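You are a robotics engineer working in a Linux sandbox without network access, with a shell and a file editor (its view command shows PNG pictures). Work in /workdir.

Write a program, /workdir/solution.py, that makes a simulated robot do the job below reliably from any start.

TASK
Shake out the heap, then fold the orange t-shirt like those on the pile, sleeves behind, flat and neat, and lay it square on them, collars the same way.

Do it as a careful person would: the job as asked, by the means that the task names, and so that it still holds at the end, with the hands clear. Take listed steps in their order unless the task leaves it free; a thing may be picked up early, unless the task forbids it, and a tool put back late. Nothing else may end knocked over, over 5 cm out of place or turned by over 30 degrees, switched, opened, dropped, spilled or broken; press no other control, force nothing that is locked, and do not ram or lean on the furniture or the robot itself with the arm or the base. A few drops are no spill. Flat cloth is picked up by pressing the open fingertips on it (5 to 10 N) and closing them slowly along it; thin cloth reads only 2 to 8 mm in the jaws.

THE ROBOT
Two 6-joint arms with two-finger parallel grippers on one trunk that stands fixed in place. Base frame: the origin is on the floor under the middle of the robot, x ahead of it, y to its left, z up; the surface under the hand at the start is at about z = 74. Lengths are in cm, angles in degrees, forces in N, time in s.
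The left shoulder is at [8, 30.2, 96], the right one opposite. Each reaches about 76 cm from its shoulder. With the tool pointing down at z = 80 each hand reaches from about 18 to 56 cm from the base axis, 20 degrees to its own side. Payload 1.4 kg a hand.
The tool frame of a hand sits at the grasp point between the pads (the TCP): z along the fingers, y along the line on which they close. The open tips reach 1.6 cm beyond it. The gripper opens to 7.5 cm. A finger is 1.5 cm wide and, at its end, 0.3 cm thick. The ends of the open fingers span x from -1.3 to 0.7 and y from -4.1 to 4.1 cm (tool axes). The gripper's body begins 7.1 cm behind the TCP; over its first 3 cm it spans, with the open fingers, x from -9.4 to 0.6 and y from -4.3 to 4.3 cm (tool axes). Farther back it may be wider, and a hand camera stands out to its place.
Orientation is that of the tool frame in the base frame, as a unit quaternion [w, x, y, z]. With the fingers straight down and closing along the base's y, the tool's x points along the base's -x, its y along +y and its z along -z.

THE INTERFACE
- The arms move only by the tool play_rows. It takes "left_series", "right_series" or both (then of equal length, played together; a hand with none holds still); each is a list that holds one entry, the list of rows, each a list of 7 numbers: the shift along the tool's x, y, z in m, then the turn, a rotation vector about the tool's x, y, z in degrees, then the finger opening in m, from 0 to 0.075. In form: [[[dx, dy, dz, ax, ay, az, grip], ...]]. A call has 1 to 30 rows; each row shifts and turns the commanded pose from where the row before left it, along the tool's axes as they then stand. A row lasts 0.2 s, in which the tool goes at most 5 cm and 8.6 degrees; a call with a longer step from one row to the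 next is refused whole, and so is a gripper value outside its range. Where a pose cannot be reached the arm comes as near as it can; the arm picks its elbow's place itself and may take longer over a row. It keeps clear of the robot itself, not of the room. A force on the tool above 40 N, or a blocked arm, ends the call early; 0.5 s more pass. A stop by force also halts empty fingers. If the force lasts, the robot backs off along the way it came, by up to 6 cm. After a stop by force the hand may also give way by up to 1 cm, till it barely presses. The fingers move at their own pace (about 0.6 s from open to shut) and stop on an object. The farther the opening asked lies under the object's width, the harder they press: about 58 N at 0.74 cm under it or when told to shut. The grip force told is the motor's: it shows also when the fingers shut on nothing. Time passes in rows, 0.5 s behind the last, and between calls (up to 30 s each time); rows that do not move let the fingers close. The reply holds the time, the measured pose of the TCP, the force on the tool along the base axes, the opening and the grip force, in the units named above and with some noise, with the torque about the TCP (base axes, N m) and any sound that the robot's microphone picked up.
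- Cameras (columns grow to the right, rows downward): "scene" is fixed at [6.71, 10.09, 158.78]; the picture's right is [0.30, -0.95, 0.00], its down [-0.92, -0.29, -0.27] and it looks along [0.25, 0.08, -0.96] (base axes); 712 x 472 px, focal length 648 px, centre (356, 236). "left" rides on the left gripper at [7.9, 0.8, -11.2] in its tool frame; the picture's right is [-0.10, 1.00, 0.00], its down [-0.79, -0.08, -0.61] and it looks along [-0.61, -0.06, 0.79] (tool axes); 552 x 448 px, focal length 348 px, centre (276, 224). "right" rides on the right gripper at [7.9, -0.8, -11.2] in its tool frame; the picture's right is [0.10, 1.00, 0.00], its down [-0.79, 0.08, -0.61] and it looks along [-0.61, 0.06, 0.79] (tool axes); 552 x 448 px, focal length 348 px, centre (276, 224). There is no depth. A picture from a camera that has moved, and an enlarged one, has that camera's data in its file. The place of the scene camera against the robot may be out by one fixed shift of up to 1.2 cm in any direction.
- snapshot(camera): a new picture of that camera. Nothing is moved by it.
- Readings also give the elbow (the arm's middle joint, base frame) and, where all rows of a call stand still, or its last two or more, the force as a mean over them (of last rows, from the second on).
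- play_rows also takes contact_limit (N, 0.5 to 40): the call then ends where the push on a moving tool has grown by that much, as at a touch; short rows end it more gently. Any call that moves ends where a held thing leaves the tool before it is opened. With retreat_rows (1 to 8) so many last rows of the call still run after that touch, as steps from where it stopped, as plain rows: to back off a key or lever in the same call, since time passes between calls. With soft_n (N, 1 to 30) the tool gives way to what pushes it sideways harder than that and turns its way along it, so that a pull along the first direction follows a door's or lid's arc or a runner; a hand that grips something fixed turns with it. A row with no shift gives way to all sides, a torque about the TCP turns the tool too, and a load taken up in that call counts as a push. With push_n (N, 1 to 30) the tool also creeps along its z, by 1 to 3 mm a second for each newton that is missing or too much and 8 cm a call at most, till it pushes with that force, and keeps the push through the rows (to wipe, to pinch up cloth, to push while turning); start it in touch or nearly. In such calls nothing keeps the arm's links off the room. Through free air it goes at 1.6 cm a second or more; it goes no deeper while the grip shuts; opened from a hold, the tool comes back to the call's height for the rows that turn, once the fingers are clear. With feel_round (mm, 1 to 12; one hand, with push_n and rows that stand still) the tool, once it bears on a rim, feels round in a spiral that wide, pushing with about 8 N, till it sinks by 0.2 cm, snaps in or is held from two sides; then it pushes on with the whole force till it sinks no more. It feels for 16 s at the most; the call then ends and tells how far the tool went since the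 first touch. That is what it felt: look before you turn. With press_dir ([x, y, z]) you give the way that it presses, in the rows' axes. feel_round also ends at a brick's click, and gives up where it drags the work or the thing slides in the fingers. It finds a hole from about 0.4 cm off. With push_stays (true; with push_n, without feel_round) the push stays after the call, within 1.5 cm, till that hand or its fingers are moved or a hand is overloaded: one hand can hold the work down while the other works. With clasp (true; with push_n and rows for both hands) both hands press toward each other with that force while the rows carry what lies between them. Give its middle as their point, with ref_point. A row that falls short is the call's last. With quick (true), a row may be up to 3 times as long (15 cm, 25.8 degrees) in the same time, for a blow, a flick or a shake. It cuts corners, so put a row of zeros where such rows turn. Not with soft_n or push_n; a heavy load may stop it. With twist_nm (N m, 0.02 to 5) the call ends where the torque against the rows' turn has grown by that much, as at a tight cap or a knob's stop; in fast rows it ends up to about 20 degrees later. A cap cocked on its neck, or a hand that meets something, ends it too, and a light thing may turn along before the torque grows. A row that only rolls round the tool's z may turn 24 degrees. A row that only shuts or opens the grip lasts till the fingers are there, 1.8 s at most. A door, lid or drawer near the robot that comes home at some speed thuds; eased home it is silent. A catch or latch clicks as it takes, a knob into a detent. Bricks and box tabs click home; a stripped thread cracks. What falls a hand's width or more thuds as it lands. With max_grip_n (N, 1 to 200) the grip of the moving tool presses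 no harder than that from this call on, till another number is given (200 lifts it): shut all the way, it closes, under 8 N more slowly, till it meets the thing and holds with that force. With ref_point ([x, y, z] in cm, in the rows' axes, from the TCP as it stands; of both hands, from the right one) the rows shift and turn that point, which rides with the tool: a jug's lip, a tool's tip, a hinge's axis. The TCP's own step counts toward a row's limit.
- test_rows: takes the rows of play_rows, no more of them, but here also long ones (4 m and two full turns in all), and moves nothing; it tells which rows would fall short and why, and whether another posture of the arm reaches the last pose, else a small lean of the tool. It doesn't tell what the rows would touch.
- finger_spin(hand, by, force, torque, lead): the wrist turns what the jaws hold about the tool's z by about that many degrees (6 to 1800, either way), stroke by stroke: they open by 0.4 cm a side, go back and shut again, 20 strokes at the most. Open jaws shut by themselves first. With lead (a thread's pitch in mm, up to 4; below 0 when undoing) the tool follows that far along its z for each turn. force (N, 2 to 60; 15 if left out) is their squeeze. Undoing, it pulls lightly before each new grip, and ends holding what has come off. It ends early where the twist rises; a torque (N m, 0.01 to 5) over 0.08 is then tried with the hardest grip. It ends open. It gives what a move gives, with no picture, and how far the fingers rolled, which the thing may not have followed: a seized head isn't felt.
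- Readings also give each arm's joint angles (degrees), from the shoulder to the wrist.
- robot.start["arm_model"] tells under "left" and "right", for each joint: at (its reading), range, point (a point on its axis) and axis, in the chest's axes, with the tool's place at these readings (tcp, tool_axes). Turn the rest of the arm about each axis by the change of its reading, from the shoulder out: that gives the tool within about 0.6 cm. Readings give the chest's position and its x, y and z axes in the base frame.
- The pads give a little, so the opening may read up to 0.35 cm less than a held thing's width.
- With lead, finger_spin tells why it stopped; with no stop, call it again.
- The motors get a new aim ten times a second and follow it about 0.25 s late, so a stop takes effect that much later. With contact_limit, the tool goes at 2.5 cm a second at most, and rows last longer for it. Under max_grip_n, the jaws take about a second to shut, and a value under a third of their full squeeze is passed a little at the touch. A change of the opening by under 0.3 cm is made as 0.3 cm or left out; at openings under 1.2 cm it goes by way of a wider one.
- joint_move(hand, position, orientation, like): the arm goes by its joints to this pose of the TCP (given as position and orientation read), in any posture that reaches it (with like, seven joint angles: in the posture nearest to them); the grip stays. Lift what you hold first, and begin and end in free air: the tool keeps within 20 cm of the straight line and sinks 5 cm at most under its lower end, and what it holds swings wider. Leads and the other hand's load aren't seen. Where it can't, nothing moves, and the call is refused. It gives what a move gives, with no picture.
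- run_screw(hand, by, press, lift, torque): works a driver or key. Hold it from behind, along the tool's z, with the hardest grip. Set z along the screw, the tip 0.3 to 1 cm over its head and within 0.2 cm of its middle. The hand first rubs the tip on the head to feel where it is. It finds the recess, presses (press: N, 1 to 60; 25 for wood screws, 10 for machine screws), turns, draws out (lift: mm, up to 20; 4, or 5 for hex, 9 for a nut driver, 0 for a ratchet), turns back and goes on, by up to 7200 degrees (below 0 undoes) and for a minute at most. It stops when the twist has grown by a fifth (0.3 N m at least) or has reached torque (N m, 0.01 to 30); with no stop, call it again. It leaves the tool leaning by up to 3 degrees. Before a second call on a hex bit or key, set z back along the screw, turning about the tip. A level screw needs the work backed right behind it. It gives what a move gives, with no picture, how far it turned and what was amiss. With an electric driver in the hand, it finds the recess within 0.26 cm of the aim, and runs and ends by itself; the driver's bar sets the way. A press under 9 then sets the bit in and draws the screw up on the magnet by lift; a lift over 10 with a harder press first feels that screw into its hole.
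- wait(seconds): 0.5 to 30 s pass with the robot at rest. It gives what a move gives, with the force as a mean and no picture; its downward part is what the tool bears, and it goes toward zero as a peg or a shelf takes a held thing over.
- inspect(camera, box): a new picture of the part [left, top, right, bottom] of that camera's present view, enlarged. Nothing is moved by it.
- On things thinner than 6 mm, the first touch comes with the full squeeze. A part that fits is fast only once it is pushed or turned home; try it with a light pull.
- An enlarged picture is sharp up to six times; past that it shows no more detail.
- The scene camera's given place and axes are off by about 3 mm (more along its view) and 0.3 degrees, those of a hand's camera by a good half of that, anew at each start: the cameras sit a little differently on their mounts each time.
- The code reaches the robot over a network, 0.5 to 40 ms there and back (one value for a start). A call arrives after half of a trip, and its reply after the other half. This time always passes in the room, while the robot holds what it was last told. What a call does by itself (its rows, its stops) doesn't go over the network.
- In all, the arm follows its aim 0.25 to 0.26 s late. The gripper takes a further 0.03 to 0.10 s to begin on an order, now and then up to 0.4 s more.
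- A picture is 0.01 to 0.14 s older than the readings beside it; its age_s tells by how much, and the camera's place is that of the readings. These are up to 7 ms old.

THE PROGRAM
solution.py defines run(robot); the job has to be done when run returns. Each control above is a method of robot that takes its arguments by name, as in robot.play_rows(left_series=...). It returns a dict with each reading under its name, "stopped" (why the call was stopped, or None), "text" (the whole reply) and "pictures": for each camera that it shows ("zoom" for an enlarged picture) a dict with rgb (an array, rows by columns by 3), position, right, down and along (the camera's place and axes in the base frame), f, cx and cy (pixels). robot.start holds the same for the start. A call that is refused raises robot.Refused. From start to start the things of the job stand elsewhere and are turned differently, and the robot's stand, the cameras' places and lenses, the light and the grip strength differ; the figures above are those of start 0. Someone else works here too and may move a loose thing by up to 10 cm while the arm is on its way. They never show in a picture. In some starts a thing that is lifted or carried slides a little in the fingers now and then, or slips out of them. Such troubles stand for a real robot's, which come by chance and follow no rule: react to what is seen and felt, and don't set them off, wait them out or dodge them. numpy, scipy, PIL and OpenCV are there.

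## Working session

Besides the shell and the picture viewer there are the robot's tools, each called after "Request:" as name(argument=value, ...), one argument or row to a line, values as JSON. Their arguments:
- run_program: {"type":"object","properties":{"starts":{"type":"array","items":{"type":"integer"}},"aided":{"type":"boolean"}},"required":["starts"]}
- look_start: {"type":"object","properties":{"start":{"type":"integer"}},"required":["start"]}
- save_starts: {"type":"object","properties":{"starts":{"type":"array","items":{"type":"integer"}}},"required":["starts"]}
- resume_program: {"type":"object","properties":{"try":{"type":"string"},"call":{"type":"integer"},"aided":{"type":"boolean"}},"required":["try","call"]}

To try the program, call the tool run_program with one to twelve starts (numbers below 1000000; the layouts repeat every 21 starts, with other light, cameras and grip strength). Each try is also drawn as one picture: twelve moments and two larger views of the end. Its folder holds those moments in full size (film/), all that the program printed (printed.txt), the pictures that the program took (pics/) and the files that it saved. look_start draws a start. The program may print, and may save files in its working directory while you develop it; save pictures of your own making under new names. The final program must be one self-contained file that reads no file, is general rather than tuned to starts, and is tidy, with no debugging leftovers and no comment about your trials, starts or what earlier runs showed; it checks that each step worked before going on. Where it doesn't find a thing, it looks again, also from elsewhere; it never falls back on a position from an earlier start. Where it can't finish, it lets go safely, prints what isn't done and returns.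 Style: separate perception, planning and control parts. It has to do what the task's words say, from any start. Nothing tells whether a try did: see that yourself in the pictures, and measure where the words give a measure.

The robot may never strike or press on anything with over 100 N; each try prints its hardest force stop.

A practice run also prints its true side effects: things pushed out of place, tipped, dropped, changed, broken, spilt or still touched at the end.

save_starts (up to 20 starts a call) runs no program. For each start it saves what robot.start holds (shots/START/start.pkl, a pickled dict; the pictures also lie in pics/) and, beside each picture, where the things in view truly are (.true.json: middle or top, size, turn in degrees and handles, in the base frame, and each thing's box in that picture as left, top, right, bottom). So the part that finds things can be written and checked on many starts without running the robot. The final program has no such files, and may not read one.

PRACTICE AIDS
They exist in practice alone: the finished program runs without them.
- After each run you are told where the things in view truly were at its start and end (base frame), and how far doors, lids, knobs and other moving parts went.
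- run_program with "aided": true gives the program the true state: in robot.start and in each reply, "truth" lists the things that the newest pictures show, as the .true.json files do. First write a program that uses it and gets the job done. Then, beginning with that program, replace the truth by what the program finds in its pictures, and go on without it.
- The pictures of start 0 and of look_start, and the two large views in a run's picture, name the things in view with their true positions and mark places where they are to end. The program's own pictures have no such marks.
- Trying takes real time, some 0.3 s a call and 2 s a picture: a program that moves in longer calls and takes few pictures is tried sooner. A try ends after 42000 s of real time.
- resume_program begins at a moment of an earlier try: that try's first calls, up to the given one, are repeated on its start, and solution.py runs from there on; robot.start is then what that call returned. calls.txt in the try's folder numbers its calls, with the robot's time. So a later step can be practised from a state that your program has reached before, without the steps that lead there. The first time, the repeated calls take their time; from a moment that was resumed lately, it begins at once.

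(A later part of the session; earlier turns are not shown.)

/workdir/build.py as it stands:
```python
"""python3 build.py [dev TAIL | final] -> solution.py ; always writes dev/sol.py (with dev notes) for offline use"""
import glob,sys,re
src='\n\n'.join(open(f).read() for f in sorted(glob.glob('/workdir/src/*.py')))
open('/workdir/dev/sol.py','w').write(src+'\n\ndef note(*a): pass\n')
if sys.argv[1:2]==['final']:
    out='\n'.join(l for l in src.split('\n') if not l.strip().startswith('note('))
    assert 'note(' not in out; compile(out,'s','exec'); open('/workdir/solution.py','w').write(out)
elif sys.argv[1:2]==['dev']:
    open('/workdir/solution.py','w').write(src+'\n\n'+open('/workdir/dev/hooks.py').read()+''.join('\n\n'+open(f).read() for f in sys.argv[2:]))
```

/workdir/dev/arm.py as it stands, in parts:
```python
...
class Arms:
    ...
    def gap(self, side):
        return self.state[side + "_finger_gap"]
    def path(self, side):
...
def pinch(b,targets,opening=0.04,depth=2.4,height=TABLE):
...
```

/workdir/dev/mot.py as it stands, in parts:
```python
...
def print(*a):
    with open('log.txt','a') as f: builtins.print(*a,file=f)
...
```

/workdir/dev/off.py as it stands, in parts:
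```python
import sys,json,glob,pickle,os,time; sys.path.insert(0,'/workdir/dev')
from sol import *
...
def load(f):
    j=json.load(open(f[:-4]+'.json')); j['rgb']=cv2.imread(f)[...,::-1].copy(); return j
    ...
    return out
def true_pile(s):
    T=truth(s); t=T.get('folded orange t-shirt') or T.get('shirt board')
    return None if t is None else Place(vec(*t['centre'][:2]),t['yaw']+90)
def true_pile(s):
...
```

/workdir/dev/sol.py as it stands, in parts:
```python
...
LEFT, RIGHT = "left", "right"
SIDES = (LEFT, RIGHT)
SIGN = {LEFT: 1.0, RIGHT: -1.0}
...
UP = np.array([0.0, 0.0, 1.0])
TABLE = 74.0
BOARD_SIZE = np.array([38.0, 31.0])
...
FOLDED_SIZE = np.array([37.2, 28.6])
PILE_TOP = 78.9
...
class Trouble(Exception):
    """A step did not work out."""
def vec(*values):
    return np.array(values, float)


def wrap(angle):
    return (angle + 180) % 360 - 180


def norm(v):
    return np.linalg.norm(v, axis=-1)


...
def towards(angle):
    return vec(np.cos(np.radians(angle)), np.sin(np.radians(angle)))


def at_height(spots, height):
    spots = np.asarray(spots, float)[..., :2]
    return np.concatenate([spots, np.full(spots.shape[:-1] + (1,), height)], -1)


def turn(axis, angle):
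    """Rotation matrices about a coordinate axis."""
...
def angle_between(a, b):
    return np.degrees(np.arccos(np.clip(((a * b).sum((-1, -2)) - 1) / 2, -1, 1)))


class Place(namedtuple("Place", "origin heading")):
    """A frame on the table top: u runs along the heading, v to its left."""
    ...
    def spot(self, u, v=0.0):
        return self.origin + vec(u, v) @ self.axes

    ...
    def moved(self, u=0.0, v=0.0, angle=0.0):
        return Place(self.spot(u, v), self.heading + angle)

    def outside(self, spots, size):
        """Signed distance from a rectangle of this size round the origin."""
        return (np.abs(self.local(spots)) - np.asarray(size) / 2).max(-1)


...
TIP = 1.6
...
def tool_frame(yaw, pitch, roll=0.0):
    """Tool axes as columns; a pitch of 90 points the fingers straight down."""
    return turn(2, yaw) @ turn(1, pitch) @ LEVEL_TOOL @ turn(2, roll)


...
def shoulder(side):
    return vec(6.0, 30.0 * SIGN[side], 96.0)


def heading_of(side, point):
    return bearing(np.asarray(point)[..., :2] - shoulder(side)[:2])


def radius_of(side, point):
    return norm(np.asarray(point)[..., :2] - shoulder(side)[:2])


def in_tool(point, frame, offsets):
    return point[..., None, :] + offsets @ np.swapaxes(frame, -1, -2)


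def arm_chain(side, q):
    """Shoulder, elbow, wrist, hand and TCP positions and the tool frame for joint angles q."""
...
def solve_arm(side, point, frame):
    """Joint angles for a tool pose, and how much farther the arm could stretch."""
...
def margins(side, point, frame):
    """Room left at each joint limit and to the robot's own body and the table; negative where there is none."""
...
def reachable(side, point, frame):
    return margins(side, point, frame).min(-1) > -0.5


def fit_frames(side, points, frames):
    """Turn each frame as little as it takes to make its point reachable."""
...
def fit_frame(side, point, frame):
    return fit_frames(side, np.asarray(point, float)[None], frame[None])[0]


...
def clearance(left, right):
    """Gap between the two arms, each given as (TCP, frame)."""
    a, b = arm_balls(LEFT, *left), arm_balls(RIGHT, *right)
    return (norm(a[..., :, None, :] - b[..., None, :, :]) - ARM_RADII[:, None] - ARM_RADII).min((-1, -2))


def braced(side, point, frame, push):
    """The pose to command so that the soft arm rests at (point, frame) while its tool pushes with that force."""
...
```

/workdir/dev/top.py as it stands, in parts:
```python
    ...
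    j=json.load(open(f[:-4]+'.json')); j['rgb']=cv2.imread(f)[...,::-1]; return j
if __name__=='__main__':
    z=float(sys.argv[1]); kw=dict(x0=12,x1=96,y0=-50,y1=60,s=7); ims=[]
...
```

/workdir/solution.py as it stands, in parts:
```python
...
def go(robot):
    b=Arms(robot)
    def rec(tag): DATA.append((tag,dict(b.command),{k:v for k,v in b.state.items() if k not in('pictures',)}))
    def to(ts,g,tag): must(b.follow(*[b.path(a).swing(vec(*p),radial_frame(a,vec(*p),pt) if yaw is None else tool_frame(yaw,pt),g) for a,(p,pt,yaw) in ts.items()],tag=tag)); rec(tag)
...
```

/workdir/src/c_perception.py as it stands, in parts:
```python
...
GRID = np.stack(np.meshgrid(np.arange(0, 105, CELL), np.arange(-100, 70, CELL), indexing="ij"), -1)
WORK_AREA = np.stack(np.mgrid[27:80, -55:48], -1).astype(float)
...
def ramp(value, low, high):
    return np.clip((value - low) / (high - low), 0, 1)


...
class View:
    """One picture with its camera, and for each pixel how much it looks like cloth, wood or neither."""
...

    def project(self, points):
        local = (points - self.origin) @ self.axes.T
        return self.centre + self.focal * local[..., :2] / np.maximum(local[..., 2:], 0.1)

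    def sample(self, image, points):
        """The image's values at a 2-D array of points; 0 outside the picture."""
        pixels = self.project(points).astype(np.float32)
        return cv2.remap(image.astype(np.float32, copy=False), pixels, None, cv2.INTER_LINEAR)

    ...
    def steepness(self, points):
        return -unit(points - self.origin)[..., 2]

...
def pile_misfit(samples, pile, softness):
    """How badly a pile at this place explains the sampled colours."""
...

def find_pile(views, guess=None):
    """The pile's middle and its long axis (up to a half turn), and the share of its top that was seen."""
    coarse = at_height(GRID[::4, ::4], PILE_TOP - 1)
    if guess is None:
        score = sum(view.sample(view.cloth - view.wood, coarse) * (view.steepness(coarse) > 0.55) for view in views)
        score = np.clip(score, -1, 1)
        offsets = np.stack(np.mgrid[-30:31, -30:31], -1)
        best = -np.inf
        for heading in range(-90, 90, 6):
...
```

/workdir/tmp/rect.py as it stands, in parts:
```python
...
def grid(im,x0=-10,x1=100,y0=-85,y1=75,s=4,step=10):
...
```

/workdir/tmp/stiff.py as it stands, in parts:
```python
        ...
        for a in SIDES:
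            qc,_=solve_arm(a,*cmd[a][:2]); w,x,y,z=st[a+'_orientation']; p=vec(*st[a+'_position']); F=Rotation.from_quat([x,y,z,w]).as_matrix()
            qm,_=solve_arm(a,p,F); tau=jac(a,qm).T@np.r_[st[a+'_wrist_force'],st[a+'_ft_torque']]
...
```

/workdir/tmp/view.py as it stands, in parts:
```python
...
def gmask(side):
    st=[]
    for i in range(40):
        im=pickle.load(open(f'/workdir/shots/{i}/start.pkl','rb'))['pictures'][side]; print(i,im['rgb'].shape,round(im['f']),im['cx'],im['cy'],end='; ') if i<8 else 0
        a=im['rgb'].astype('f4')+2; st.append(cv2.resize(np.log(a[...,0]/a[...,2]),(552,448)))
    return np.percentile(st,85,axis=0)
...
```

View /workdir/tmp/m.png

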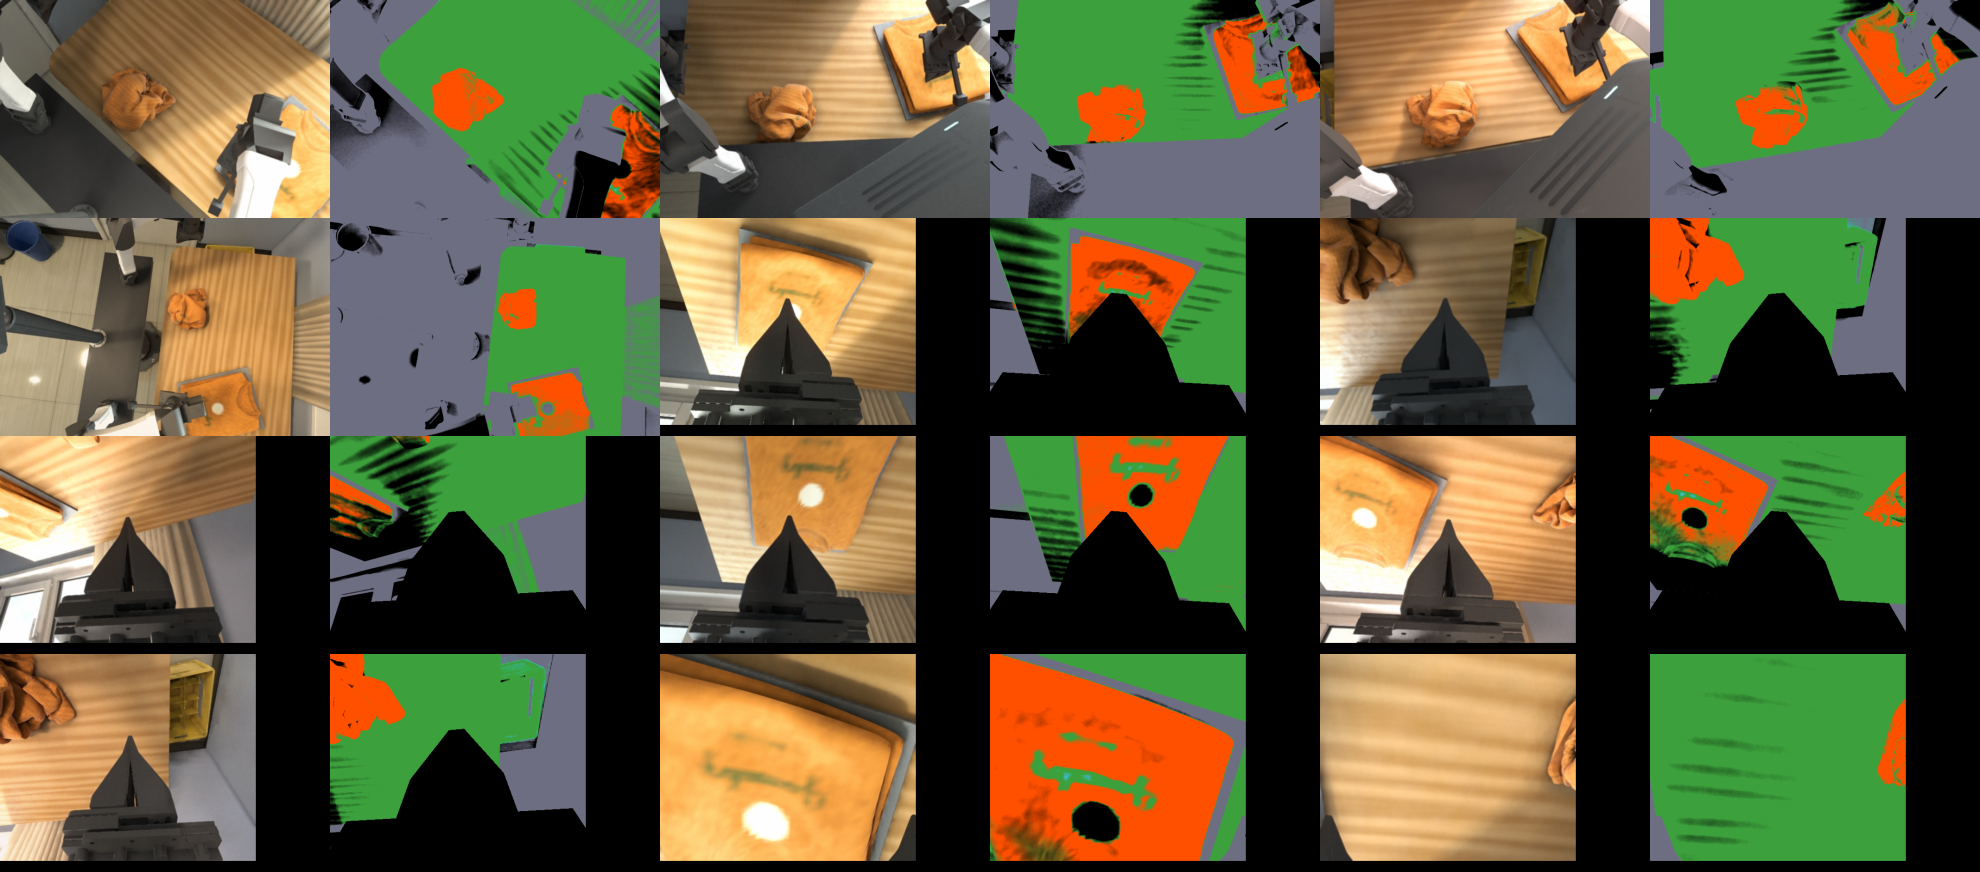

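```bash
cd /workdir && cat > src/d_planning.py <<'E'
# ------------------------------------------------------------------ planning

OPEN = 0.075
PRESS = 7.0
CLASP = 11.0
PINCH_REACH = 57.5
FINGER_FLANKS = np.array([[x, y, z] for z, xs, half in ((-1.0, (0.7, -1.9), 1.2), (-3.5, (0.7, -2.9), 2.5))
                          for x in xs for y in (half, -half)])

Pinch = namedtuple("Pinch", "spot closing slack yaw", defaults=(90.0, None))
Pinch.__doc__ = "Where to pinch, the line to close along and its leeway, and the tool's preferred yaw."


class Path:
    """A way for one hand, built piece by piece; the n-th pieces of two hands' paths are played together."""

    PARTS = np.linspace(0, 1, 17)[1:, None]

    def __init__(self, side, point, frame, grip):
        self.side = side
        self.points, self.frames, self.grips, self.rows = point[None], frame[None], vec(grip), vec(0)

    @property
    def end(self):
        return self.points[-1]

    def _extend(self, points, frames, grip, rows):
        count = len(self.PARTS)
        self.points, self.frames = np.concatenate([self.points, points]), np.concatenate([self.frames, frames])
        self.grips = np.append(self.grips, np.full(count, self.grips[-1] if grip is None else grip))
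        self.rows = np.append(self.rows, np.full(count, rows / count))
        return self

    def line(self, point, frame=None, grip=None, rows=0, fit=True):
        """Go straight, in at least this many rows; with fit, the tool is turned where the arm's limits call for it."""
        start, point = self.frames[-1], np.asarray(point, float)
        frame = start if frame is None else frame
        spin = Rotation.from_matrix(start.T @ (fit_frame(self.side, point, frame) if fit else frame)).as_rotvec()
        points = self.end + self.PARTS * (point - self.end)
        frames = start @ Rotation.from_rotvec(self.PARTS * spin).as_matrix()
        return self._extend(points, fit_frames(self.side, points, frames) if fit else frames, grip, rows)

    def swing(self, point, frame, grip=None):
        """Go by turning each joint evenly, no lower than the lower end."""
        first, _ = solve_arm(self.side, self.end, self.frames[-1])
        last, _ = solve_arm(self.side, point, fit_frame(self.side, point, frame))
        chain, frames = arm_chain(self.side, first + self.PARTS * (last - first))
        points = chain[:, -1] + (1 - self.PARTS) * (self.end - arm_chain(self.side, first)[0][-1])
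        points[:, 2] = np.maximum(points[:, 2], min(self.end[2], point[2]))
        return self._extend(points, fit_frames(self.side, points, frames), grip, 0)

    def rise(self, height):
        return self.line(self.end + max(0, height - self.end[2]) * UP, fit=False)

    def stay(self, rows, grip=None):
        """Hold still; while the fingers move the hand creeps up, as rows at rest would wait for them."""
        return self.line(self.end + (0 if grip is None else 0.15 * rows) * UP, None, grip, rows, False)


def sample_paths(paths, speed, turn_rate):
    """Cut paths into rows of at most this length and turn: for each hand a list of (point, frame, grip)."""
    effort = np.zeros(max(len(path.points) for path in paths))
    for path in paths:
        steps = np.max([norm(np.diff(path.points, axis=0)) / speed, path.rows[1:],
                        angle_between(path.frames[1:], path.frames[:-1]) / turn_rate], 0)
        effort[1:len(steps) + 1] = np.maximum(effort[1:len(steps) + 1], steps)
    clock = np.cumsum(effort + 1e-6)
    ticks = np.linspace(clock[0], clock[-1], max(1, int(np.ceil(clock[-1] - 0.02))) + 1)[1:]
    poses = {}
    for path in paths:
        index = np.minimum(np.interp(ticks, clock, np.arange(len(clock))), len(path.points) - 1)
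        low = np.minimum(index.astype(int), len(path.points) - 2)
        part = (index - low)[:, None]
        spin = Rotation.from_matrix(np.swapaxes(path.frames[low], 1, 2) @ path.frames[low + 1]).as_rotvec()
        poses[path.side] = list(zip(path.points[low] + part * (path.points[low + 1] - path.points[low]),
                                    path.frames[low] @ Rotation.from_rotvec(part * spin).as_matrix(),
                                    path.grips[np.round(index).astype(int)]))
    return poses


def leaning(side, point, yaw=None, ahead=None):
    """The most upright tool frame with this yaw that reaches a point; it leans no farther outward than ahead."""
    heading = heading_of(side, point)
    yaw = heading if yaw is None else heading + np.clip(wrap(yaw - heading), -100, 100)
    if ahead is not None:
        heading -= SIGN[side] * max(0, SIGN[side] * wrap(heading - ahead) - 10)
    tilt = np.arange(-25, 125, 2.5)
    frames = turn(2, heading) @ turn(1, -tilt) @ tool_frame(yaw - heading, 90)
    short = np.maximum(2 - margins(side, np.tile(point, (len(tilt), 1)), frames).min(-1), 0)
    return frames[(np.abs(tilt) + 30 * short).argmin()]


def viewpoint(side, spot):
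    """A pose from which the hand's camera looks steeply at a spot, clear of the fingers."""
    heading = heading_of(side, spot)
    point = at_height(shoulder(side)[:2] + np.clip(radius_of(side, spot) - 12, 22, 46) * towards(heading), 104)
    frames = tool_frame(heading, np.arange(102, 50, -2))
    return point, frames[reachable(side, np.tile(point, (len(frames), 1)), frames).argmax()]


def parked(side):
    """A pose that leaves the scene camera's view of the table free."""
    return viewpoint(side, shoulder(side)[:2] + 36 * towards(62 * SIGN[side]))


def pinch_options(side, pinch):
    """Poses with the open fingertips on the table round the spot, and what each costs; the best come first."""
    heading = heading_of(side, pinch.spot)
    yaw, pitch = (grid.ravel() for grid in np.meshgrid(heading + np.arange(-115, 116, 10), np.arange(45, 121, 7.5)))
    twist = np.abs(wrap(2 * (yaw - pinch.closing - 90)) / 2)
    frames = tool_frame(yaw, pitch)
    points = at_height(pinch.spot, TABLE) - TIP * frames[:, :, 2]
    good = reachable(side, points - UP, frames) & reachable(side, points + 5 * UP, frames) & (twist <= pinch.slack + 5)
    cost = twist * min(1, 30 / pinch.slack) + 0.6 * np.abs(pitch - 90) + 0.1 * np.abs(wrap(yaw - heading))
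    if pinch.yaw is not None:
        cost += np.maximum(0, np.abs(wrap(yaw - pinch.yaw)) - 20)
    best = [k for k in cost.argsort() if good[k]][:60]
    if not best or radius_of(side, pinch.spot) > PINCH_REACH + 3:
        raise Trouble("the cloth lies out of reach")
    return points[best], frames[best], cost[best]


def plan_pinches(pinches, resting):
    """Poses for one or two pinches at once that keep the arms apart; a hand without one stays at its resting pose."""
    options = {side: pinch_options(side, pinches[side]) if side in pinches
               else (resting[side][0][None], resting[side][1][None], vec(0)) for side in SIDES}
    (left, left_frames, left_cost), (right, right_frames, right_cost) = options[LEFT], options[RIGHT]
    gap = np.min([clearance((left[:, None] + lift * (LEFT in pinches) * UP, left_frames[:, None]),
                            (right[None] + lift * (RIGHT in pinches) * UP, right_frames[None])) for lift in (0, 8)], 0)
    cost = left_cost[:, None] + right_cost + 30 * np.maximum(0, 3.5 - gap)
    i, j = np.unravel_index(cost.argmin(), cost.shape)
    if gap[i, j] < 1:
        raise Trouble("the arms would meet")
    chosen = {LEFT: (left[i], left_frames[i]), RIGHT: (right[j], right_frames[j])}
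    return {side: chosen[side] for side in pinches}


def clasp_frames(side, tips, inward):
    """Steadily turning frames that put the shut fingertips at these points with the fingers clear of the pile."""
    yaw, ahead, across = (grid.ravel() for grid in np.meshgrid(np.arange(-180, 180, 15), *[np.arange(-48, 49, 8)] * 2))
    frames = turn(1, ahead) @ turn(0, across) @ tool_frame(yaw, 90)
    lean = np.degrees(np.arccos(-frames[:, 2, 2]))
    flanks = in_tool(-TIP * frames[:, :, 2], frames, FINGER_FLANKS)
    total, steps = None, []
    for tip, push in zip(tips, inward):
        points = tip - TIP * frames[:, :, 2]
        room = np.min([margins(side, points + shift, frames).min(-1) for shift in (-3 * push, 3 * push)], 0)
        cost = 0.3 * lean + 12 * np.maximum((flanks @ push).max(-1) - 0.3, 0) + 6 * np.maximum(3 - room, 0)
        keep = cost.argsort()[:250]
        cost, before = cost[keep], None
        if steps:
            change = angle_between(frames[keep][:, None], frames[steps[-1][0]])
            ways = total + 0.04 * change ** 2
            cost, before = cost + ways.min(1), ways.argmin(1)
        total = cost
        steps.append((keep, before, room[keep]))
    k, chosen = total.argmin(), []
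    for keep, before, room in steps[::-1]:
        if room[k] < -4:
            raise Trouble("the pile is out of reach")
        chosen.append(frames[keep[k]])
        k = before[k] if before is not None else k
    return np.array(chosen[::-1])


def plan_slide(start, goal):
    """For each hand the poses along the pile's way, and the direction in which it presses on the pile's side."""
    angle = wrap(goal.heading - start.heading)
    stops = [Place(start.origin + part * (goal.origin - start.origin), start.heading + part * angle)
             for part in np.linspace(0, 1, 7)]
    plans = {}
    for side in SIDES:
        tips = at_height([stop.spot(-13, SIGN[side] * (FOLDED_SIZE[1] / 2 + 0.9)) for stop in stops], TABLE + 2.0)
        inward = at_height([towards(stop.heading - 90 * SIGN[side]) for stop in stops], 0)
        frames = clasp_frames(side, tips, inward)
        plans[side] = (tips - TIP * frames[:, :, 2], frames, inward)
    return plans
E
cat > src/e_control.py <<'E'
# ------------------------------------------------------------------ control


class Arms:
    """Drives both hands and keeps track of what they were last told."""

    def __init__(self, robot):
        self.robot, self.state = robot, robot.start
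        self.command = {side: (*self.pose(side), OPEN) for side in SIDES}

    def pose(self, side):
        w, x, y, z = self.state[side + "_orientation"]
        return vec(*self.state[side + "_position"]), Rotation.from_quat([x, y, z, w]).as_matrix()

    def gap(self, side):
        return self.state[side + "_finger_gap"]

    def holds(self, side):
        return self.command[side][2] == 0 and self.gap(side) > 0.07

    def path(self, side):
        return Path(side, *self.command[side])

    def play(self, poses, **options):
        """Play one row for each (point, frame, grip); a call that ends early is a Trouble."""
        for first in range(0, len(next(iter(poses.values()))), 30):
            series, before = {}, dict(self.command)
            for side, steps in poses.items():
                rows = []
                for point, frame, grip in steps[first:first + 30]:
                    origin, axes, _ = self.command[side]
                    spin = Rotation.from_matrix(axes.T @ frame).as_rotvec(degrees=True)
                    rows.append([*map(float, axes.T @ (point - origin) / 100), *map(float, spin), round(float(grip), 4)])
                    self.command[side] = (point, frame, grip)
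                series[side + "_series"] = [rows]
            note("check", self, poses, first)
            try:
                self.state = self.robot.play_rows(**series, **options)
            except self.robot.Refused as refusal:
                self.command = before
                raise Trouble(f"a move was refused: {refusal}")
            note("moved", self, poses)
            if self.state["stopped"] or "out of reach" in self.state["text"]:
                for side in poses:
                    self.command[side] = (*self.pose(side), self.command[side][2])
                raise Trouble(f"a move ended early: {self.state['stopped'] or 'out of reach'}")

    def follow(self, paths, speed=4.6):
        """Play paths together at this many cm a row."""
        if speed > 5:
            self.play(sample_paths(list(paths), speed, 2 * speed), quick=True)
        else:
            self.play(sample_paths(list(paths), speed, 8))

    def travel(self, goals, grip=None, low=None):
        """Swing free hands to their poses, one after the other if they would meet; then straight down to low."""
        plans = []
        for late in (None, *goals):
            paths = {}
            for side in SIDES:
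                path = paths[side] = self.path(side)
                path.rise(min(85, goals[side][0][2]) if side in goals else 0)
                for its_turn in (side != late, side == late):
                    path.swing(*goals[side], grip) if its_turn and side in goals else path.stay(0)
            gap = clearance(*[(paths[side].points, paths[side].frames) for side in SIDES])[len(Path.PARTS):].min()
            plans.append((gap, paths))
            if gap > 2.5:
                break
        paths = max(plans, key=lambda plan: plan[0])[1]
        if low is not None:
            for side in goals:
                paths[side].stay(0.7).line(*low[side], rows=2, fit=False)
        self.follow([paths[side] for side in goals], speed=8)

    def hover(self, pinches, opening):
        """Bring the open fingers just over the places to pinch; gives the poses at which they touch the table."""
        poses = plan_pinches(pinches, self.command)
        self.travel({side: (point + 8 * UP, frame) for side, (point, frame) in poses.items()}, opening,
                    {side: (point + 2 * UP, frame) for side, (point, frame) in poses.items()})
        return poses

    def press_and_close(self, poses, force=PRESS):
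        """Press the open fingertips on the cloth and shut them along it; tells whether each hand caught some."""
        paths = []
        for side, (point, frame) in poses.items():
            point = point - at_height(0.4 * towards(heading_of(side, point)), 0)
            path = self.path(side).line(point, frame, rows=2, fit=False)
            paths.append(path.line(*braced(side, point, frame, -force * UP), rows=3, fit=False).stay(1).stay(3, 0))
        self.follow(paths)
        return all(self.holds(side) for side in poses)

    def let_go(self, sides=SIDES):
        """Open the fingers a little, then lift them off the cloth."""
        paths = [self.path(side).stay(2, max(0.03, self.command[side][2])) for side in sides]
        self.follow([path.line(path.end + max(0, min(7, 110 - path.end[2])) * UP) for path in paths])

    def slide_pile(self, start, goal):
        """Clasp the pile by its sides with the shut fingertips and slide it over the table."""
        plans = plan_slide(start, goal)
        beside = {side: (points[0] - 3.5 * inward[0], frames[0]) for side, (points, frames, inward) in plans.items()}
        self.travel({side: (point + 10 * UP, frame) for side, (point, frame) in beside.items()}, 0.0, beside)
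        paths = []
        for side, (points, frames, inward) in plans.items():
            path = self.path(side).line(points[0], frames[0], rows=2, fit=False)
            for k, (point, frame, push) in enumerate(zip(points, frames, inward)):
                path.line(*braced(side, point, frame, CLASP * push), rows=0 if k else 3, fit=False)
            paths.append(path.stay(2))
        self.follow(paths, speed=2.0)
        self.follow([self.path(side).line(points[-1], frames[-1], rows=2, fit=False)
                     .line(points[-1] - 3 * inward[-1] + UP, rows=2, fit=False).line(points[-1] - 3 * inward[-1] + 11 * UP)
                     for side, (points, frames, inward) in plans.items()])


class Eyes:
    """Takes pictures, and remembers how each camera renders the table."""

    def __init__(self, robot, arms):
        self.robot, self.arms, self.wood_colours = robot, arms, {}

    def _view(self, camera, picture):
        hand = (*self.arms.pose(camera), self.arms.gap(camera)) if camera in SIDES else None
        view = View(picture, hand, self.wood_colours.get(camera))
        self.wood_colours[camera] = view.wood_colour
        note("view", camera, picture, view)
        return view

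    def look(self, *cameras):
        """A view from each camera, and a closer, darker one where part of the table is burnt out."""
        views = []
        for camera in cameras:
            view = self._view(camera, self.robot.snapshot(camera=camera)["pictures"][camera])
            views.append(view)
            box = view.burnt_box()
            if box:
                views.append(self._view(camera, self.robot.inspect(camera=camera, box=box)["pictures"]["zoom"]))
        return views

    def look_at(self, spots):
        """Views of a spot for each hand named, from a pose made for it."""
        self.arms.travel({side: viewpoint(side, spot) for side, spot in spots.items()}, 0.0)
        return self.look(*spots)
E
python3 - <<'E'
s=open('/workdir/src/c_perception.py').read()
s=s.replace('''    def project(self''','''    def burnt_box(self):
        """The part of the picture in which the work area is overexposed, if there is much of it."""
        points = at_height(WORK_AREA, TABLE)
        burnt = (self.sample(self.free * (self.rgb[..., 1] > 190) * self.burnt, points) > 0.5) & (self.steepness(points) > 0.65)
        if burnt.sum() < 250:
            return None
        low, high = np.percentile(self.project(points[burnt]), [1, 99], axis=0)
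        size = vec(*self.free.shape[::-1])
        half = np.maximum((high - low) / 2 + 10, size / 6)
        return [int(edge) for edge in np.clip([(low + high) / 2 - half, (low + high) / 2 + half], 0, size).ravel()]

    def project(self''',1)
a=s.index('def find_pile(')
s=s[:a]+'''def pile_candidates(views):
    """The best rough place for a rectangle of the pile's size, and the best one that lies across it."""
    points = at_height(GRID[::4, ::4], PILE_TOP - 1)
    score = np.clip(sum(view.sample(view.cloth - view.wood, points) * (view.steepness(points) > 0.55) for view in views), -1, 1)
    offsets = np.stack(np.mgrid[-30:31, -30:31], -1)
    found = []
    for heading in range(-90, 90, 6):
        gap = Place(vec(0, 0), heading).outside(offsets, FOLDED_SIZE)
        match = cv2.filter2D(score, -1, (gap < -0.5) - 0.4 * ((gap > 1) & (gap < 5)), borderType=cv2.BORDER_CONSTANT)
        found.append((match.max(), Place(points.reshape(-1, 3)[match.argmax(), :2], heading)))
    best = max(found, key=lambda item: item[0])[1]
    across = [item for item in found if abs(wrap(2 * (item[1].heading - best.heading))) > 130]
    return [best, max(across, key=lambda item: item[0])[1]]


def fit_pile(views, pile):
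    """Refine the pile's place; gives the misfit too."""
    for reach, softness, stride in ((8, 2.0, 4), (4.5, 0.5, 2)):
        points = at_height(GRID[::stride, ::stride], PILE_TOP - 2)
        points = points[np.abs(pile.outside(points, FOLDED_SIZE + 2)) < reach][None]
        samples = []
        for view in views:
            weight = ramp(view.steepness(points), 0.5, 0.7) * (1.0 if view.hand is None else 0.4)
            colours = [(view.sample(image, points) * weight)[0] for image in (view.cloth, view.wood, view.grey)]
            seen = sum(colours) > 0.05
            samples.append((view, points[0, seen], *(colour[seen] for colour in colours)))
        simplex = softness * np.vstack([np.zeros(3), np.diag([1.0, 1.0, 3.0])])
        fit = minimize(lambda p: pile_misfit(samples, pile.moved(*p), softness) + 0.02 * p @ p, np.zeros(3),
                       method="Nelder-Mead", options={"initial_simplex": simplex, "xatol": 0.05, "fatol": 0.5})
        pile = pile.moved(*fit.x)
    return pile


def share_seen(views, points, kind):
    return np.max([view.sample(getattr(view, kind), points[None])[0] * (view.steepness(points) > 0.55) for view in views], 0)


def find_pile(views, guess=None):
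    """The pile's place, heading toward its collars, and how much of its rim was seen to fit (0 to 1)."""
    points = GRID[::2, ::2]
    fits = []
    for start in [guess] if guess else pile_candidates(views):
        pile = fit_pile(views, start)
        rim = at_height(points[np.abs(pile.outside(points, FOLDED_SIZE) + 2.5) < 1], PILE_TOP)
        round_it = at_height(points[np.abs(pile.outside(points, BOARD_SIZE) - 3) < 1], TABLE)
        fits.append((share_seen(views, rim, "cloth").mean() * share_seen(views, round_it, "wood").mean() ** 0.5, pile))
    quality, pile = max(fits, key=lambda fit: fit[0])
    if guess is None:
        lettering = at_height([pile.spot(u, v) for u in np.arange(-12, -5, 0.3) for v in np.arange(-7, 7, 0.3)], PILE_TOP)
        here, opposite = (share_seen(views, spots, "wood").mean()
                          for spots in (lettering, at_height(2 * pile.origin - lettering[:, :2], PILE_TOP)))
        note("lettering", round(here, 2), round(opposite, 2))
        pile = pile.moved(angle=180.0 * (opposite > here))
    return Place(pile.origin, wrap(pile.heading)), quality
'''
s=s.replace('"""Refine the pile\'s place; gives the misfit too."""','"""Refine the pile\'s place."""')
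open('/workdir/src/c_perception.py','w').write(s)
E
cat > src/f_task.py <<'E'
# ------------------------------------------------------------------ the job

WORK_PILE = Place(vec(46.0, -35.0), -62.0)


class Job:
    def __init__(self, robot):
        self.arms = Arms(robot)
        self.eyes = Eyes(robot, self.arms)
        self.pile = self.home = None

    def locate_pile(self, guess=None):
        """Look over the pile from two sides, and from more places as long as it isn't seen well."""
        self.arms.travel({side: parked(side) for side in SIDES}, 0.0)
        views = self.eyes.look("scene")
        middle = guess.origin if guess else shoulder(RIGHT)[:2] + vec(41, -3)
        for heading in (0, -50, 40):
            ray = towards(heading_of(RIGHT, middle) + 35)
            for step in (-12, 12):
                views += self.eyes.look_at({RIGHT: middle + step * ray})
            self.pile, quality = find_pile(views, guess)
            note("pile", self.pile, quality)
            if quality > 0.6:
                return self.pile
            guess = None
            middle = self.pile.origin if quality > 0.35 else shoulder(RIGHT)[:2] + 40 * towards(heading - 55)
        raise Trouble("the pile was not found")

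    def move_pile(self, goal, distance, angle):
        """Slide the pile till it is within this distance and angle of the goal."""
        for _ in range(4):
            if norm(self.pile.origin - goal.origin) < distance and abs(wrap(self.pile.heading - goal.heading)) < angle:
                return
            self.arms.slide_pile(self.pile, goal)
            self.locate_pile(goal)
        raise Trouble("the pile did not slide as wanted")
E
cat > dev/hooks.py <<'E'
# ---- development only
import time as _time, pickle as _pickle, sys as _sys, os as _os, glob as _glob, traceback as _tb
np.set_printoptions(suppress=True, precision=1, linewidth=250)
_D = {'t': _time.time(), 'calls': 0, 'job': None, 'ck': [], 'views': [], 'truth': None}
def log(*a):
    with open('log.txt', 'a') as f: print(*a, file=f)
def _who():
    f = _sys._getframe(2); names = []
    while f and f.f_code.co_name not in ('run', 'go'):
        if f.f_code.co_name not in ('play', 'follow', '<listcomp>', '<genexpr>', '_view'): names.append(f.f_code.co_name)
        f = f.f_back
    return '<'.join(names[:3])
def _truth(r):
    out = ''
    for t in r.get('truth') or []:
        if t['name'] == 'orange t-shirt': out += f" T {t['own_corners']} neck {t['neck']} open {t['lies_open']} top {t['top_z']}"
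        elif t['name'].startswith('folded') and t['centre'][2] > 77: out += f" P {t['centre'][:2]} {t['yaw'] + 90}"
    return out
class Spy:
    def __init__(s, robot): s.r = robot; s.start = robot.start; s.Refused = robot.Refused
    def __getattr__(s, name):
        def call(**kw):
            _D['calls'] += 1; r = getattr(s.r, name)(**kw); _D['last'] = r
            return r
        return call
def _state(job):
    return {'command': dict(job.arms.command), 'woods': dict(job.eyes.wood_colours),
            'job': {k: (('Place', v.origin, v.heading) if isinstance(v, Place) else v) for k, v in job.__dict__.items() if k not in ('arms', 'eyes')}}
def note(kind, *a):
    if kind == 'check':
        b, poses, first = a; n = len(next(iter(poses.values()))[first:first + 30])
        for side, steps in poses.items():
            P = np.array([s[0] for s in steps[first:first + n]]); m = margins(side, P, np.array([s[1] for s in steps[first:first + n]])); m[P[:, 2] < 77.5, -1] = 0
            if m.min() < -3.5: k = m.min(1).argmin(); log('WARN reach', _who(), side, P[k], m[k].argmin(), round(m.min(), 1))
        cl = min(clearance(*[(poses[s][k] if s in poses else b.command[s])[:2] for s in SIDES]) for k in range(first, first + n))
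        if cl < 2: log('WARN clearance', _who(), round(cl, 1))
    elif kind == 'moved':
        b, poses = a; r = b.state; out = f"#{_D['calls']} [{_who()}] {_time.time() - _D['t']:.0f}s t={r['clock']}"; _D['t'] = _time.time()
        for s in poses:
            p, R = b.pose(s); out += f" | {s[0]} {p} e{p - b.command[s][0]} {angle_between(R, b.command[s][1]):.0f}d F{np.round(r[s + '_wrist_force']).astype(int)} g{b.gap(s)}"
        for l in r['text'].split('\n'):
            if l and not (l.startswith(('left_', 'right_', 'chest', 'clock')) or 'joints allow' in l): out += '\n    ! ' + l
        log(out)
        if _D['job']:
            _D['ck'].append((r['clock'], list(r['left_position']) + list(r['right_position']), _state(_D['job']))); _pickle.dump(_D['ck'], open('ck.pkl', 'wb'))
    elif kind == 'view':
        cam, pic, v = a; r = _D['last']
        _D['views'].append({'call': _D['calls'], 'camera': cam, 'zoom': 'zoom' in r['pictures'], 'who': _who(), 'hand': v.hand, 'wood': v.wood_colour, 'truth': r.get('truth'),
                            'poses': {s: _D['job'].arms.pose(s) for s in SIDES}, 'state': _state(_D['job'])})
        _pickle.dump(_D['views'], open('views.pkl', 'wb')); t = _truth(r)
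        log(f"#{_D['calls']} see {cam}{'(zoom)' if 'zoom' in r['pictures'] else ''}{t if t != _D['truth'] else ''}"); _D['truth'] = t or _D['truth']
    else:
        log('  ', kind, *[(f'({x.origin[0]:.1f},{x.origin[1]:.1f},{x.heading:.1f})' if isinstance(x, Place) else round(float(x), 2) if isinstance(x, (float, np.floating)) else x) for x in a])
def make_job(robot, resume=None):
    job = _D['job'] = Job(Spy(robot))
    if resume:
        r = robot.start; key = np.array(list(r['left_position']) + list(r['right_position']))
        ck = [c for f in _glob.glob(f'/workdir/runs/{resume}/ck.pkl') for c in _pickle.load(open(f, 'rb'))]
        c = min(ck, key=lambda c: abs(c[0] - r['clock']) + norm(key - c[1])); log('restore', c[0], r['clock'], norm(key - c[1]))
        job.arms.command = c[2]['command']; job.eyes.wood_colours = c[2]['woods']
        job.__dict__.update({k: (Place(*v[1:]) if isinstance(v, tuple) and v[:1] == ('Place',) else v) for k, v in c[2]['job'].items()})
    return job
def run(robot):
    try: go(robot)
    except Trouble as e: log('TROUBLE', e)
    except Exception: log('CRASH', _tb.format_exc())
E
cat > dev/t_pile.py <<'E'
def go(robot):
    job = make_job(robot)
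    job.home = job.locate_pile()
    job.move_pile(WORK_PILE, 3, 7)
    job.move_pile(job.home, 2.5, 8)
E
cat > dev/mock.py <<'E'
"dry run: python3 dev/mock.py START  (kinematics only; pictures are rendered from a toy world)"
import sys, pickle, json, runpy, os, numpy as np
sys.path.insert(0,'/workdir/dev')
from off import *
class Refused(Exception): pass
class Mock:
    Refused=Refused
    def __init__(s,i):
        s.start=pickle.load(open(f'/workdir/shots/{i}/start.pkl','rb')); s.clock=0; s.i=i; s.pose={}
        for a in SIDES:
            w,x,y,z=s.start[a+'_orientation']; s.pose[a]=[vec(*s.start[a+'_position']),Rotation.from_quat([x,y,z,w]).as_matrix(),.075]
    def reply(s):
        r=dict(s.start); r['pictures']={}; r['text']=''; r['clock']=round(s.clock,1); r['stopped']=None
        for a,(p,R,g) in s.pose.items():
            q=Rotation.from_matrix(R).as_quat(); r[a+'_position']=list(p); r[a+'_orientation']=[q[3],*q[:3]]; r[a+'_finger_gap']=max(g*100,0.3)
        return r
    def play_rows(s,left_series=None,right_series=None,quick=False,**kw):
        for a,ser in (('left',left_series),('right',right_series)):
            if ser is None: continue
            rows=ser[0]; assert 1<=len(rows)<=30; k=3 if quick else 1
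            for i,row in enumerate(rows):
                if np.linalg.norm(row[:3])>.05*k+1e-9 or np.linalg.norm(row[3:6])>8.6*k or not 0<=row[6]<=.075: raise Refused(f'{a} {i} {row}')
                p,R,_=s.pose[a]; s.pose[a]=[p+R@vec(*row[:3])*100,R@Rotation.from_rotvec(row[3:6],degrees=True).as_matrix(),row[6]]
        s.clock+=.2*len(rows)+.5
        return s.reply()
    def wait(s,seconds): s.clock+=seconds; return s.reply()
    def snapshot(s,camera): return {'pictures':{camera:s.start['pictures'][camera]}}
    def inspect(s,camera,box): return {'pictures':{'zoom':s.start['pictures'][camera]}}
if __name__=='__main__':
    G={}; exec(open('/workdir/solution.py').read(),G); G['START']=int(sys.argv[1]); G['true_pile']=true_pile
    if len(sys.argv)>2: exec(open(sys.argv[2]).read(),G)
    G['run'](Mock(int(sys.argv[1])))
E
cat > dev/dry.sh <<'E'
#!/bin/bash
mkdir -p /workdir/tmp/dry; cd /workdir/tmp/dry; rm -f log.txt; python3 /workdir/dev/mock.py "$@" 2>&1 | tail -8; grep -A12 CRASH log.txt; grep -E "WARN|TROUBLE" log.txt | head -12; grep ' t=' log.txt | tail -1 | cut -c1-60
E
cat > tmp/fake.py <<'E'
find_pile=lambda views,guess=None:(guess or Place(*true_pile(START)),1.0)
E
python3 build.py dev dev/t_pile.py; for s in 0 10 18 19 9; do echo == $s; bash dev/dry.sh $s /workdir/tmp/fake.py; done
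```

```text
== 0
#23 [travel<look_at<locate_pile] 0s t=33.7 | r [ 46.5 -33.9 
== 10
#23 [travel<look_at<locate_pile] 0s t=33.9 | r [ 51.3 -21.9 
== 18
#26 [travel<look_at<locate_pile] 0s t=35.5 | r [ 38.6 -31.3 
== 19
#26 [travel<look_at<locate_pile] 0s t=34.9 | r [ 44.3 -26.3 
== 9
#23 [travel<look_at<locate_pile] 0s t=31.7 | r [ 48.  -29.8 
```

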